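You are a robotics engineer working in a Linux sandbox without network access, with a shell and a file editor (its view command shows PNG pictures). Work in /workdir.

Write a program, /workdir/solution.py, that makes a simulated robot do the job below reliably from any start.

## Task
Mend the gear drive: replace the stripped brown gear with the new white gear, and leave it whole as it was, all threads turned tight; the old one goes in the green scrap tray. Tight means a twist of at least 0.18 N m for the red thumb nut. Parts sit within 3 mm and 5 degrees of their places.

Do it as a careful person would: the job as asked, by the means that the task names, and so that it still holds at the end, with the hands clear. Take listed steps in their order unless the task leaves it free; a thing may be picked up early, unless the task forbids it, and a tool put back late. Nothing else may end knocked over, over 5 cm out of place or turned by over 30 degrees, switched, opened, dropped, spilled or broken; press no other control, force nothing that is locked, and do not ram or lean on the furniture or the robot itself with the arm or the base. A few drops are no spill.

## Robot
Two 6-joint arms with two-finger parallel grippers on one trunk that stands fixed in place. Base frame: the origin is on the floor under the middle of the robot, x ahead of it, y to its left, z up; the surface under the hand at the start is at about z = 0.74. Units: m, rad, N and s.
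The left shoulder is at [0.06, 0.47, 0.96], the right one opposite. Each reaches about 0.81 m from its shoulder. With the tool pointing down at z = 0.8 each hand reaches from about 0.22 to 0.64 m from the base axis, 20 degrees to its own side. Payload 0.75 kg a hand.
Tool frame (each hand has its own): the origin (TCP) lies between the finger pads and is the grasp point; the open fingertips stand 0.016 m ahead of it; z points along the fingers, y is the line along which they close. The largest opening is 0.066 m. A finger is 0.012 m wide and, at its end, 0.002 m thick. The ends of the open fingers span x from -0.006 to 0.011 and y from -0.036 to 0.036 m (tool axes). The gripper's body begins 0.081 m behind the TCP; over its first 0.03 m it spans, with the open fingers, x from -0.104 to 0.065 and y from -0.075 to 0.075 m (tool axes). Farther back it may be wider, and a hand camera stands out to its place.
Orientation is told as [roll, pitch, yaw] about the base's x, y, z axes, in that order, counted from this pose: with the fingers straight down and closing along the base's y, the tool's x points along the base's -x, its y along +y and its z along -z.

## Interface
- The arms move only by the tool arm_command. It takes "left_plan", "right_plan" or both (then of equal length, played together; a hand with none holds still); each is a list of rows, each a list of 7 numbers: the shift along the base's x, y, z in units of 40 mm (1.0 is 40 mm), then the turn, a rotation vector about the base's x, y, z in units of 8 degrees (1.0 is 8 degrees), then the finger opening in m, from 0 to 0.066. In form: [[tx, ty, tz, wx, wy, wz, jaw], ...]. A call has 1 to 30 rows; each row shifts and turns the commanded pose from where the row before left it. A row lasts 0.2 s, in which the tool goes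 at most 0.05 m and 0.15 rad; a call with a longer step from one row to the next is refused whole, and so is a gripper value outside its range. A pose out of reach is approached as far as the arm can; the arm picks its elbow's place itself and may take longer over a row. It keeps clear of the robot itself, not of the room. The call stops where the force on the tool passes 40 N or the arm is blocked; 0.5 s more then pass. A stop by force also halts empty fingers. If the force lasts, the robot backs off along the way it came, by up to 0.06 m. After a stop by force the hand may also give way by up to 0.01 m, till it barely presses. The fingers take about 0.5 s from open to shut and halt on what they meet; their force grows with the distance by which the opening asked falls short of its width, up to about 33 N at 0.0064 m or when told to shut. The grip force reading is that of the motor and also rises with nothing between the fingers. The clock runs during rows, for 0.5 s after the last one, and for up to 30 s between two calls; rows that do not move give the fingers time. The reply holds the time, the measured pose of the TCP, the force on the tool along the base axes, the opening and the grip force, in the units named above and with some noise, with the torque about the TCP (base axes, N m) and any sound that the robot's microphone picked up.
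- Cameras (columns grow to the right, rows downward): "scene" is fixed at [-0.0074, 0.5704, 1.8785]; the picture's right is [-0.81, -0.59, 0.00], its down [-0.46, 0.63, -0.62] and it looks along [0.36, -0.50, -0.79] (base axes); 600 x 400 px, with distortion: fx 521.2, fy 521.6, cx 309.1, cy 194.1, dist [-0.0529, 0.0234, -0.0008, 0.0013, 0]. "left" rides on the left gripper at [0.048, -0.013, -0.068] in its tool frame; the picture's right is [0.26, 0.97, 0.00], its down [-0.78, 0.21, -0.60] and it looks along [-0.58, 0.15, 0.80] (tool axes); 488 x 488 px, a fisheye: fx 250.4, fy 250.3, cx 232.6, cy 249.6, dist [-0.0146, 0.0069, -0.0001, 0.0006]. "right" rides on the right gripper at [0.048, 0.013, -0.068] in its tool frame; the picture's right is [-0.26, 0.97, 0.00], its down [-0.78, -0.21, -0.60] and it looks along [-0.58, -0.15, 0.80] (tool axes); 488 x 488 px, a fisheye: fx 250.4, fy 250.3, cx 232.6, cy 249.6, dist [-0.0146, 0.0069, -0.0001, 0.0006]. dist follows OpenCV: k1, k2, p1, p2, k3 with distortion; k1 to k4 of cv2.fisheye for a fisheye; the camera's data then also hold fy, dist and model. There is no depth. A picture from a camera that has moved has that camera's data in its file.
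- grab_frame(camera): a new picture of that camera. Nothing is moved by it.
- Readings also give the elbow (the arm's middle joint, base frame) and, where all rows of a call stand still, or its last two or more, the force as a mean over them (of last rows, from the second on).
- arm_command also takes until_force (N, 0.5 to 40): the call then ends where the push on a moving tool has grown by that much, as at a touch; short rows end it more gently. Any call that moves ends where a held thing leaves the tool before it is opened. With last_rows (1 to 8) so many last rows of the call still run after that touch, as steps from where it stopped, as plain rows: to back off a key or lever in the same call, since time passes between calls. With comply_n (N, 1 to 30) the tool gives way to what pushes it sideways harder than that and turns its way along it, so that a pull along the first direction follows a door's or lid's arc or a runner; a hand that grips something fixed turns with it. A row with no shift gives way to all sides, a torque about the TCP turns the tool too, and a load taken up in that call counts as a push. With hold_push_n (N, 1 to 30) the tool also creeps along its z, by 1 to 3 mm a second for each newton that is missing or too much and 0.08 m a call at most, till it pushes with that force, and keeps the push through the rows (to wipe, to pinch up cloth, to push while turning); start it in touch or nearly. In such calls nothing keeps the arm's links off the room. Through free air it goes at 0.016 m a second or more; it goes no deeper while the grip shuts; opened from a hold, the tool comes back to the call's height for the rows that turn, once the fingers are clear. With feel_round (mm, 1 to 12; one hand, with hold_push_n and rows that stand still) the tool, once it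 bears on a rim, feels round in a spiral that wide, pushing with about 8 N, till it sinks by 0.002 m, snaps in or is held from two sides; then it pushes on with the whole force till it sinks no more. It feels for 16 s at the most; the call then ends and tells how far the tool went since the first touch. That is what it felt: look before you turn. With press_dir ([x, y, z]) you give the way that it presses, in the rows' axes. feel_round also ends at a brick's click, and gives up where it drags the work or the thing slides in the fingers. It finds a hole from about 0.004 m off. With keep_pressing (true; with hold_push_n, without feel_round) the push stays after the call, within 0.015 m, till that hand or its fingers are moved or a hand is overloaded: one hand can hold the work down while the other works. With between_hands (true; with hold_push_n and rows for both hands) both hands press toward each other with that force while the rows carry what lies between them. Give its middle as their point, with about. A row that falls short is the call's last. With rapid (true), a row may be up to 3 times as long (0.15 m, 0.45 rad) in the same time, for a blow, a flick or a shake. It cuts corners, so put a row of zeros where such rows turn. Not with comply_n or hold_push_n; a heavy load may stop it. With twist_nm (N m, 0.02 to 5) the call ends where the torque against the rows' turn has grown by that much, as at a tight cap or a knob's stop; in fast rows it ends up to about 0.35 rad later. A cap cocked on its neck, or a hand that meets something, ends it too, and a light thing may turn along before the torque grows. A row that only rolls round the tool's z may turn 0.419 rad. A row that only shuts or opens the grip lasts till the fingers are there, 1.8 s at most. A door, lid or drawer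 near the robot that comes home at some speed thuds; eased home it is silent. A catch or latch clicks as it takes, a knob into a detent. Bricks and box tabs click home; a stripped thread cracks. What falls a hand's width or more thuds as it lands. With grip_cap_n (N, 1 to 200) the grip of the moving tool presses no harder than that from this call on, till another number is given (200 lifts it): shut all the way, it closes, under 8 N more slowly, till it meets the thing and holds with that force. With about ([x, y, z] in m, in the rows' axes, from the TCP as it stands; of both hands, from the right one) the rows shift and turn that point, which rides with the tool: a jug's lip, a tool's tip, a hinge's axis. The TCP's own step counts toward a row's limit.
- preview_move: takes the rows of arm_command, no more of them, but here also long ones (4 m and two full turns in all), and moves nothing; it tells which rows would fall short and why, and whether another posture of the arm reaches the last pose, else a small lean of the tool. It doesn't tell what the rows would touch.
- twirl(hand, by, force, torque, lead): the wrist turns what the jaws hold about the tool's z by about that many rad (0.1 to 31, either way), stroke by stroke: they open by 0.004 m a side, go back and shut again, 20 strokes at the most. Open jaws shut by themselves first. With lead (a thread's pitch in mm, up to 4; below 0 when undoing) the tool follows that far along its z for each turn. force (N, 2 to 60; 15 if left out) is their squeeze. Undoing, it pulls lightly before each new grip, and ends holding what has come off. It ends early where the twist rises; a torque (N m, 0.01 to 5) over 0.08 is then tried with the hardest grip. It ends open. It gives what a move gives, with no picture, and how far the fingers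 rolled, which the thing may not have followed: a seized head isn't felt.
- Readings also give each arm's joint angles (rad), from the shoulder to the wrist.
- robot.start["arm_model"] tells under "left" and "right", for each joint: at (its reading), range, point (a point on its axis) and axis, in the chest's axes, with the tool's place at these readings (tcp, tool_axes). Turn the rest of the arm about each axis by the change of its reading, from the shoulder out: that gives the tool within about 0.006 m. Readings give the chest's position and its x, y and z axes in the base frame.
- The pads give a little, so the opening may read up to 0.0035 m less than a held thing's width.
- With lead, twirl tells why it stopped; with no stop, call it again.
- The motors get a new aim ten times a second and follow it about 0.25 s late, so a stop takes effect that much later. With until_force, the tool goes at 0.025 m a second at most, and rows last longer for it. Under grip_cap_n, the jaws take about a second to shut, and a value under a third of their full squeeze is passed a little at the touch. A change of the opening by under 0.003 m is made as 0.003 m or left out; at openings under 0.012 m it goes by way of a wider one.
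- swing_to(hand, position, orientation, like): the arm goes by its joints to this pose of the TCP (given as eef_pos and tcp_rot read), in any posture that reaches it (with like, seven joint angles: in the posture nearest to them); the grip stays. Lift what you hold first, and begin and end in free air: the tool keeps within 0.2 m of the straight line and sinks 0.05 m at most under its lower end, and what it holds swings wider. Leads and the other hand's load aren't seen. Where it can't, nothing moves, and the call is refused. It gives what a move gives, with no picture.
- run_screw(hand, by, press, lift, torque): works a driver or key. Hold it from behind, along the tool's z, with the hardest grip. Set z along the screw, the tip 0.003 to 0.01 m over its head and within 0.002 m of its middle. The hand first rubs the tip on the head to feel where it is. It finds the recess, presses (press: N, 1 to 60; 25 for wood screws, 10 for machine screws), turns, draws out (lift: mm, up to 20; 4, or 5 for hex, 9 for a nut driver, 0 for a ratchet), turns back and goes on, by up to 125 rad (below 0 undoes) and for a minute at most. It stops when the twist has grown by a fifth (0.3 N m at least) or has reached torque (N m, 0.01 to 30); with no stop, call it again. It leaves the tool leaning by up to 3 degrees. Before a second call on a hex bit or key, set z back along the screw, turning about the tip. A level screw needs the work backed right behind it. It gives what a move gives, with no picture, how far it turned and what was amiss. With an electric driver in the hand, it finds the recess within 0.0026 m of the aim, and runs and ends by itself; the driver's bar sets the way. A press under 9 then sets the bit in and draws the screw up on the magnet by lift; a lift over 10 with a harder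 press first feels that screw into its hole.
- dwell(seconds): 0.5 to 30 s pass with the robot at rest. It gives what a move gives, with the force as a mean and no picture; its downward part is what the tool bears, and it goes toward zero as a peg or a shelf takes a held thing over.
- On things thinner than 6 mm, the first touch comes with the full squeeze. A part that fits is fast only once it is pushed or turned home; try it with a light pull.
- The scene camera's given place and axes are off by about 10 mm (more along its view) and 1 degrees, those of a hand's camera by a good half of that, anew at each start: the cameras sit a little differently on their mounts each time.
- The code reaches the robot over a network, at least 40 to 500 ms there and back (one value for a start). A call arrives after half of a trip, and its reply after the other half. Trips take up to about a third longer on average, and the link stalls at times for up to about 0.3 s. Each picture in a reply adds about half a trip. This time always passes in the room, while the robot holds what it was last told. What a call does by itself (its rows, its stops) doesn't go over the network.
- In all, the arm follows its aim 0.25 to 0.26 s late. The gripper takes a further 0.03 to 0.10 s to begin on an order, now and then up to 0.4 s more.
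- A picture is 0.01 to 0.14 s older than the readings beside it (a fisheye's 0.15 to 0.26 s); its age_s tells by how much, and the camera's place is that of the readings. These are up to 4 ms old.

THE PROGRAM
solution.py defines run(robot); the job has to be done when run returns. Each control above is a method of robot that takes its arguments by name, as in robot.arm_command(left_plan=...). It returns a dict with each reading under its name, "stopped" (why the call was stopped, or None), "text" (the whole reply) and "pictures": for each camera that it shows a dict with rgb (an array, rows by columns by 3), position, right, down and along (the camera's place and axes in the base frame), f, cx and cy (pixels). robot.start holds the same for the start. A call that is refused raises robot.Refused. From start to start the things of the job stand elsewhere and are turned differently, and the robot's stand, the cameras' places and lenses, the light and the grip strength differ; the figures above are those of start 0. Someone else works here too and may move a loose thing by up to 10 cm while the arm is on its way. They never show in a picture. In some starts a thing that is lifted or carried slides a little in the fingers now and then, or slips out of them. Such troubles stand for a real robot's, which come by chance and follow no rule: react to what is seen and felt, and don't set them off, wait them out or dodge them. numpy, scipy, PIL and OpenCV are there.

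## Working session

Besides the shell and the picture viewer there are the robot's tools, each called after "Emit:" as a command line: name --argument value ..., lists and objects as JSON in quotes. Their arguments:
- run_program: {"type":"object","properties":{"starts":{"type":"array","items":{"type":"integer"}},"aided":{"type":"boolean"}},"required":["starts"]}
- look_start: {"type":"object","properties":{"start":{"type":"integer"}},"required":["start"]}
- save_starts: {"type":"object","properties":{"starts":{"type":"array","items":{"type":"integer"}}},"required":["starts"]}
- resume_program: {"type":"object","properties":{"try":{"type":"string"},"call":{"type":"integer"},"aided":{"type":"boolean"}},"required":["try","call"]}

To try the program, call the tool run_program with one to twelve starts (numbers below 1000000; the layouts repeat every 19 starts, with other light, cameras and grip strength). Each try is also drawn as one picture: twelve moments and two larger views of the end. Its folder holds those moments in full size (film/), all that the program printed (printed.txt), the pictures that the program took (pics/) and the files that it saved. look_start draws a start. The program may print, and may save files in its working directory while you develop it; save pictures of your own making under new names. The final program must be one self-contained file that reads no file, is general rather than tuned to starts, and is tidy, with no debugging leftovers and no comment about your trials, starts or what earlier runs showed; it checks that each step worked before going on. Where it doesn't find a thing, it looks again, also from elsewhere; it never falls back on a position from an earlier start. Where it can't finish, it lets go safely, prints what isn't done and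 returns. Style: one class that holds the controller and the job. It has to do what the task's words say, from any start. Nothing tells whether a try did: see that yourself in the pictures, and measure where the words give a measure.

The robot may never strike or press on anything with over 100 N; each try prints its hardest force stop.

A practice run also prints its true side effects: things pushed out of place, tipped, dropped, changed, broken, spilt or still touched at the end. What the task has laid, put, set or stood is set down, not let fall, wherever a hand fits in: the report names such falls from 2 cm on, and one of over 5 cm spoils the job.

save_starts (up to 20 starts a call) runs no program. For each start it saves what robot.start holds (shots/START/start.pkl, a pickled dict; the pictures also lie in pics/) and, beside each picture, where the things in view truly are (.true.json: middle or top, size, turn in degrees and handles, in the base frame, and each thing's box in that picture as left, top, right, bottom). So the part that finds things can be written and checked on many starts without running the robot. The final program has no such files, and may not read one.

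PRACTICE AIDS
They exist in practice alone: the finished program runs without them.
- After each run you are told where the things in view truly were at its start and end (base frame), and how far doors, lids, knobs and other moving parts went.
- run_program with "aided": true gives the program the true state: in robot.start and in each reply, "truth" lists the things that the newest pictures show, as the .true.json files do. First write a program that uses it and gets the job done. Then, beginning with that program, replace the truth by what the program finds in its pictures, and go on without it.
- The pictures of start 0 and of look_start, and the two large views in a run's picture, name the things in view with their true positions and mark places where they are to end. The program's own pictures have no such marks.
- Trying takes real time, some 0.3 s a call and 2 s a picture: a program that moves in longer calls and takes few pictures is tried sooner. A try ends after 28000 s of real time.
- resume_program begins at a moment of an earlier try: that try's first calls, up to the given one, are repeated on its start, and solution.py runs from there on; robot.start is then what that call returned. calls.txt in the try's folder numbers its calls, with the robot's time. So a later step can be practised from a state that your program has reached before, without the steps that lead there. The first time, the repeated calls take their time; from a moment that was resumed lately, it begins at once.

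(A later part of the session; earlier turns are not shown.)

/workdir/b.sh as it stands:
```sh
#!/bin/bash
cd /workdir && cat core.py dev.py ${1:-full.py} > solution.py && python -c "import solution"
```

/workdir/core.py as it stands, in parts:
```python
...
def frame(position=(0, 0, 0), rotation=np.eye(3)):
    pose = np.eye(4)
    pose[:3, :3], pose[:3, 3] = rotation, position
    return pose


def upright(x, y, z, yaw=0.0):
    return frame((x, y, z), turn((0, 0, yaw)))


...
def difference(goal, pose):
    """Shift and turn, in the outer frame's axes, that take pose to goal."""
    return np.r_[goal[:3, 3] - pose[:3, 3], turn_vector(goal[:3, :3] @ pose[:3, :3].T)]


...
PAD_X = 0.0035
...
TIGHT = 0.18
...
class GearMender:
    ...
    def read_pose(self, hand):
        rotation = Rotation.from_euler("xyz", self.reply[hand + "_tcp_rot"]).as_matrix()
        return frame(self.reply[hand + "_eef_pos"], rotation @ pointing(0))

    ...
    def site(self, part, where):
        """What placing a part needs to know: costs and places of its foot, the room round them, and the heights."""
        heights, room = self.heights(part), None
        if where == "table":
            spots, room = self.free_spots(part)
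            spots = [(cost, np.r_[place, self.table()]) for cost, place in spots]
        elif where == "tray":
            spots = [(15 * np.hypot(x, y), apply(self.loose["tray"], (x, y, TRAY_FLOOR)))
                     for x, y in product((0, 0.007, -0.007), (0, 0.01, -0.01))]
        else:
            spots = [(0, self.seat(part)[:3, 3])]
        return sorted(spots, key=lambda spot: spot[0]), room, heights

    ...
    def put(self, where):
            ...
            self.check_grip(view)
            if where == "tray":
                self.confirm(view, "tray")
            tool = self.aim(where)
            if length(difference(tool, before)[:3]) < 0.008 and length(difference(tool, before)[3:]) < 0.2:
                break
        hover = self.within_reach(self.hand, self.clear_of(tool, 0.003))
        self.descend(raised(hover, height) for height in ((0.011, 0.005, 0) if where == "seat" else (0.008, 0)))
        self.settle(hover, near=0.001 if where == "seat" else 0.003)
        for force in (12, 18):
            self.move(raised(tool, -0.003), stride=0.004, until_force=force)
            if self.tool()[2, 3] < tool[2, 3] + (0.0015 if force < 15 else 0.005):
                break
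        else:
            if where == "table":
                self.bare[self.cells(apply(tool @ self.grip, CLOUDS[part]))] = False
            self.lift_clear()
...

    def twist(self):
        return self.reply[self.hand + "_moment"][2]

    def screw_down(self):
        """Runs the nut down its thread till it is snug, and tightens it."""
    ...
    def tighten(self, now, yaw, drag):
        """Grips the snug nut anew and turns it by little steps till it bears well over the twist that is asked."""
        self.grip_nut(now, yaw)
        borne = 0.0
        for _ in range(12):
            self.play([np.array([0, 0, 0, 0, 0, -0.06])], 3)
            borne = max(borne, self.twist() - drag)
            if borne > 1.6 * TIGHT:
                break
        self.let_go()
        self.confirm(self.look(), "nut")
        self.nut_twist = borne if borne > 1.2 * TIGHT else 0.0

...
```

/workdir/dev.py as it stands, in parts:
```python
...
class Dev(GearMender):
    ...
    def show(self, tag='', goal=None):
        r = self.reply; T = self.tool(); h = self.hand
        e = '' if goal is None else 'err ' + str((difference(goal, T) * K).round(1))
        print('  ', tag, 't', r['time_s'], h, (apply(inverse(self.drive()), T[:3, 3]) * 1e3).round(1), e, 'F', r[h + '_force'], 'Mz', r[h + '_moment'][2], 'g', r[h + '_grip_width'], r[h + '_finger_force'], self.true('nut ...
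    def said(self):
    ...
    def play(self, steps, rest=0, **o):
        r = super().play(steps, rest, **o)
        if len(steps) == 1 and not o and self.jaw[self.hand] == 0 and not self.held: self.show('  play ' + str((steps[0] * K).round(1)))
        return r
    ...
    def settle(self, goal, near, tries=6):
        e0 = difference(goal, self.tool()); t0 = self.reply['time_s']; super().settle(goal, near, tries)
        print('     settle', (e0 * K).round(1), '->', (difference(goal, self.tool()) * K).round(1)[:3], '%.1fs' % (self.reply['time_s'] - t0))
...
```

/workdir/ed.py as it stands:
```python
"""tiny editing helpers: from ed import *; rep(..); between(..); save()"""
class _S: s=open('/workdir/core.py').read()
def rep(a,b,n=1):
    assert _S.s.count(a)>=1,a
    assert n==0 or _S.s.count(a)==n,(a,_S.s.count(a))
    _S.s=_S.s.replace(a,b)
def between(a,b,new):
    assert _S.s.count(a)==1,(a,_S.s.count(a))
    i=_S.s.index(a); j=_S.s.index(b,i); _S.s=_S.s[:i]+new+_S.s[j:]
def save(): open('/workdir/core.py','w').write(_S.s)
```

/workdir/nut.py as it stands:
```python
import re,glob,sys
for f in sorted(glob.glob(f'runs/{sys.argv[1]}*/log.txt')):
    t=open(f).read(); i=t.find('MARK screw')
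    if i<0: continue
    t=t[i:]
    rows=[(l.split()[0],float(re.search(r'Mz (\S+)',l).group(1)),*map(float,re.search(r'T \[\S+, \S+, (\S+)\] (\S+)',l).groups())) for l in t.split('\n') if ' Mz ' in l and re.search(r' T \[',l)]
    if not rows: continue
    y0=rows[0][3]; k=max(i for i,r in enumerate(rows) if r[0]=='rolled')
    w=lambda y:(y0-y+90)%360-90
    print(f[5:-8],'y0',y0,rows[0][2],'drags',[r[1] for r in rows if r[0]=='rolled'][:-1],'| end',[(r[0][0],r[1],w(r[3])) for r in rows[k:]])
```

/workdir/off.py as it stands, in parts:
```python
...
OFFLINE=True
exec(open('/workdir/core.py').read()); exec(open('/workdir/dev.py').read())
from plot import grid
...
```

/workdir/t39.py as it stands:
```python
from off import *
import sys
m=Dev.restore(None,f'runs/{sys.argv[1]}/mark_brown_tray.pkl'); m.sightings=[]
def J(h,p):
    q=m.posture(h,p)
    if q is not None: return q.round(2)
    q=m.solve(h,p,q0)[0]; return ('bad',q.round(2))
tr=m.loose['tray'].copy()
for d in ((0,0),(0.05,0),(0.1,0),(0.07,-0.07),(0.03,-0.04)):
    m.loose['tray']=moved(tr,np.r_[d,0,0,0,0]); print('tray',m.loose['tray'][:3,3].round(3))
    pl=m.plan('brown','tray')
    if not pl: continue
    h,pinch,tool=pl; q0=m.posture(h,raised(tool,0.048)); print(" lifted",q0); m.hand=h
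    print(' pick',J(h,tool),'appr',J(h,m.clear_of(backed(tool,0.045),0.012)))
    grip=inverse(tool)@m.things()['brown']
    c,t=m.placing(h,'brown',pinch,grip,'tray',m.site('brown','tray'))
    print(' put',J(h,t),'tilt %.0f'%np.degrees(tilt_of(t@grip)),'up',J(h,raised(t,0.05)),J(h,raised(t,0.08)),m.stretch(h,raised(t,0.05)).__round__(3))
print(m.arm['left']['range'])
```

```bash
cd /workdir && for f in runs/01[5-9]_*/log.txt runs/02[0-2]_*/log.txt; do grep -m1 "  shut t" $f | sed -E 's/.* g ([0-9.]+) ([0-9.]+).*/\2/'; done | sort -n | tr '\n' ' '; echo; sed -n '/MARK screw/,$p' runs/022_start46/log.txt | grep -E "play|shut|open" | tail -16 | cut -c1-150; python nut.py 01 | sed -E "s/y0.*drags.*end/ /; s/\('[a-z]', //g; s/\.0\)/°/g; s/, / /g" | awk '{n=NF; print $1, n/2, $(n-7),$(n-6),$(n-5),$(n-4),$(n-3),$(n-2)}' | tail -32
```

```text
30.4 30.9 31.2 32.0 32.0 32.4 32.6 32.6 32.6 32.7 32.7 32.7 32.7 32.8 32.8 32.8 32.8 32.9 32.9 32.9 32.9 33.0 33.0 33.0 33.0 33.1 33.1 33.1 33.1 33.1 33.2 33.2 33.2 33.2 33.3 33.3 33.3 33.3 33.3 33.3 33.3 33.3 33.4 33.5 33.5 33.6 33.7 33.9 
   shut t 559.4 right [ -4.2 -21.9  63.1]  F [10.0, 14.6, 0.1] Mz 0.05 g 0.0243 33.0 T [0.424, -0.009, 0.821] 107.0 0
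   open t 563.8 right [  4.2 -18.4  63.6]  F [-10.6, -13.0, -0.1] Mz -0.1 g 0.0402 0.0 T [0.424, -0.009, 0.821] -88.0 0
   shut t 568.3 right [  2.8 -18.2  63.4]  F [13.8, 17.4, -0.8] Mz 0.06 g 0.0243 33.7 T [0.424, -0.009, 0.821] -88.0 0
     play [ 0.   0.   0.   0.   0.  -3.4] t 569.7 right [  2.  -18.5  63.5]  F [5.1, 2.9, -0.5] Mz 0.34 g 0.0243 33.0 T [0.424, -0.009, 0.821] -88.0 0
     play [ 0.   0.   0.   0.   0.  -3.4] t 571.4 right [  1.5 -18.6  63.6]  F [-3.6, -6.8, -2.7] Mz 0.27 g 0.0243 33.1 T [0.424, -0.009, 0.821] -89.0
     play [ 0.   0.   0.   0.   0.  -3.4] t 572.8 right [  1.4 -18.8  63.8]  F [-8.0, -12.8, -5.3] Mz 0.37 g 0.0246 32.7 T [0.424, -0.009, 0.821] -91.
     play [ 0.   0.   0.   0.   0.  -3.4] t 574.2 right [  0.9 -18.7  64. ]  F [-11.2, -17.0, -3.8] Mz 0.37 g 0.0246 33.3 T [0.424, -0.009, 0.821] -91
     play [ 0.   0.   0.   0.   0.  -3.4] t 575.6 right [  0.2 -18.8  64. ]  F [-12.6, -18.5, -3.0] Mz 0.34 g 0.0249 32.9 T [0.424, -0.009, 0.821] -92
     play [ 0.   0.   0.   0.   0.  -3.4] t 577.1 right [ -0.2 -18.7  64.1]  F [-11.1, -15.5, -1.0] Mz 0.37 g 0.0249 32.8 T [0.424, -0.009, 0.821] -92
     play [ 0.   0.   0.   0.   0.  -3.4] t 578.5 right [ -0.9 -18.4  64.1]  F [-13.7, -20.6, -2.5] Mz 0.22 g 0.0249 32.6 T [0.424, -0.009, 0.821] -92
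     play [ 0.   0.   0.   0.   0.  -3.4] t 579.9 right [ -1.4 -18.2  64.3]  F [-13.8, -19.6, -1.9] Mz 0.12 g 0.0246 33.1 T [0.424, -0.009, 0.821] -92
     play [ 0.   0.   0.   0.   0.  -3.4] t 581.4 right [ -1.6 -18.1  64.3]  F [-14.3, -20.7, -1.6] Mz 0.31 g 0.0243 32.6 T [0.424, -0.009, 0.821] -92
     play [ 0.   0.   0.   0.   0.  -3.4] t 582.8 right [ -2.1 -17.8  64.5]  F [-13.2, -20.0, -1.9] Mz 0.3 g 0.0243 32.7 T [0.424, -0.009, 0.821] -92.
     play [ 0.   0.   0.   0.   0.  -3.4] t 584.2 right [ -2.1 -17.6  64.7]  F [-7.4, -9.5, -0.3] Mz 0.39 g 0.0243 33.0 T [0.424, -0.009, 0.821] -93.0
     play [ 0.   0.   0.   0.   0.  -3.4] t 585.6 right [ -2.4 -17.2  65. ]  F [-7.4, -10.9, 0.1] Mz 0.37 g 0.0243 32.9 T [0.424, -0.009, 0.821] -93.0
   open t 586.7 right [ -1.2 -15.6  62.8]  F [13.3, 16.9, -0.6] Mz 0.06 g 0.0402 0.1 T [0.424, -0.009, 0.821] -93.0 0
017_start11 8.5 0.3 26° 0.37 28° 0.43 31°
017_start13 15.5 0.29 61° 0.4 62° 0.44 63°
017_start2 8.5 0.4 50° 0.37 52° 0.47 55°
017_start3 10.5 0.35 32° 0.33 34° 0.44 36°
017_start5 10.5 0.28 31° 0.39 33° 0.49 36°
017_start7 7.5 0.34 27° 0.38 30° 0.45 32°
017_start8 10.5 0.41 88° 0.4 91° 0.45 93°
017_start9 9.5 0.28 43° 0.3 45° 0.41 48°
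018_start0 10.5 0.34 44° 0.34 47° 0.45 49°
018_start10 7.5 0.42 47° 0.41 48° 0.47 50°
018_start14 10.5 0.37 31° 0.39 33° 0.4 33°
018_start15 8.5 0.34 25° 0.37 27° 0.46 29°
018_start17 6.5 0.09 60° 0.38 61° 0.44 62°
018_start18 8.5 0.27 23° 0.32 27° 0.45 29°
018_start6 9.5 0.38 46° 0.38 48° 0.42 51°
```

```bash
cd /workdir && python - <<'E'
from ed import *
rep('''    def twist(self):
        return self.reply[self.hand + "_moment"][2]
''','''    def twist(self):
        """The torque with which the wrist turns clockwise, its own drag included."""
        return -self.read_pose(self.hand)[:3, 2] @ self.reply[self.hand + "_moment"]
''')
rep('''        borne = 0.0
        for _ in range(12):
            self.play([np.array([0, 0, 0, 0, 0, -0.06])], 3)
            borne = max(borne, self.twist() - drag)
            if borne > 1.6 * TIGHT:
                break
''','''        step, twists = upright(PAD_X, 0, 0, 0.06) @ frame((-PAD_X, 0, 0)), [0.0]
        for _ in range(14):
            pose = self.read_pose(self.hand)
            self.play([difference(pose @ step, pose)], 3)
            twists.append(self.twist() - drag)
            borne = np.mean(sorted(twists)[-2:])
            if borne > 1.55 * TIGHT:
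                break
''')
rep('''spots = [(15 * np.hypot(x, y), apply''','''spots = [(40 * np.hypot(x, y), apply''')
rep('''self.settle(hover, near=0.001 if where == "seat" else 0.003)''','''self.settle(hover, near={"seat": 0.001, "tray": 0.002, "table": 0.003}[where])''')
save()
E
python - <<'E'
s=open('/workdir/dev.py').read()
s=s.replace("'Mz', r[h + '_moment'][2],","'Mz', round(float(self.twist()), 2),")
open('/workdir/dev.py','w').write(s)
E
./b.sh; export OMP_NUM_THREADS=1; python t39.py 022_start55 2>&1 | cut -c1-150 | head -5; python t39.py 022_start61 2>&1 | cut -c1-150 | head -5
```

```text
tray [0.6   0.033 0.738]
  plan brown->tray 1.7s ('left', (0, 0, 0.02), 'z', array([ 0.5 , -0.29, -0.81]), 'y', array([0.5 , 0.87, 0.  ]), 0.499)
 lifted [ 1.0307  0.6888  1.3859 -0.5442  0.5796  0.8958]
 pick [ 1.03  0.78  1.4  -0.64  0.49  1.01] appr [ 1.06  0.64  1.52 -0.64  0.52  1.02]
 put [ 0.66  1.11  0.81  0.13  0.6  -0.21] tilt 0 up [ 0.66  1.03  0.81  0.12  0.69 -0.19] [ 0.66  0.99  0.79  0.11  0.75 -0.18] 0.577
Traceback (most recent call last):
  File "/workdir/t39.py", line 8, in <module>
    tr=m.loose['tray'].copy()
       ~~~~~~~^^^^^^^^
KeyError: 'tray'
```

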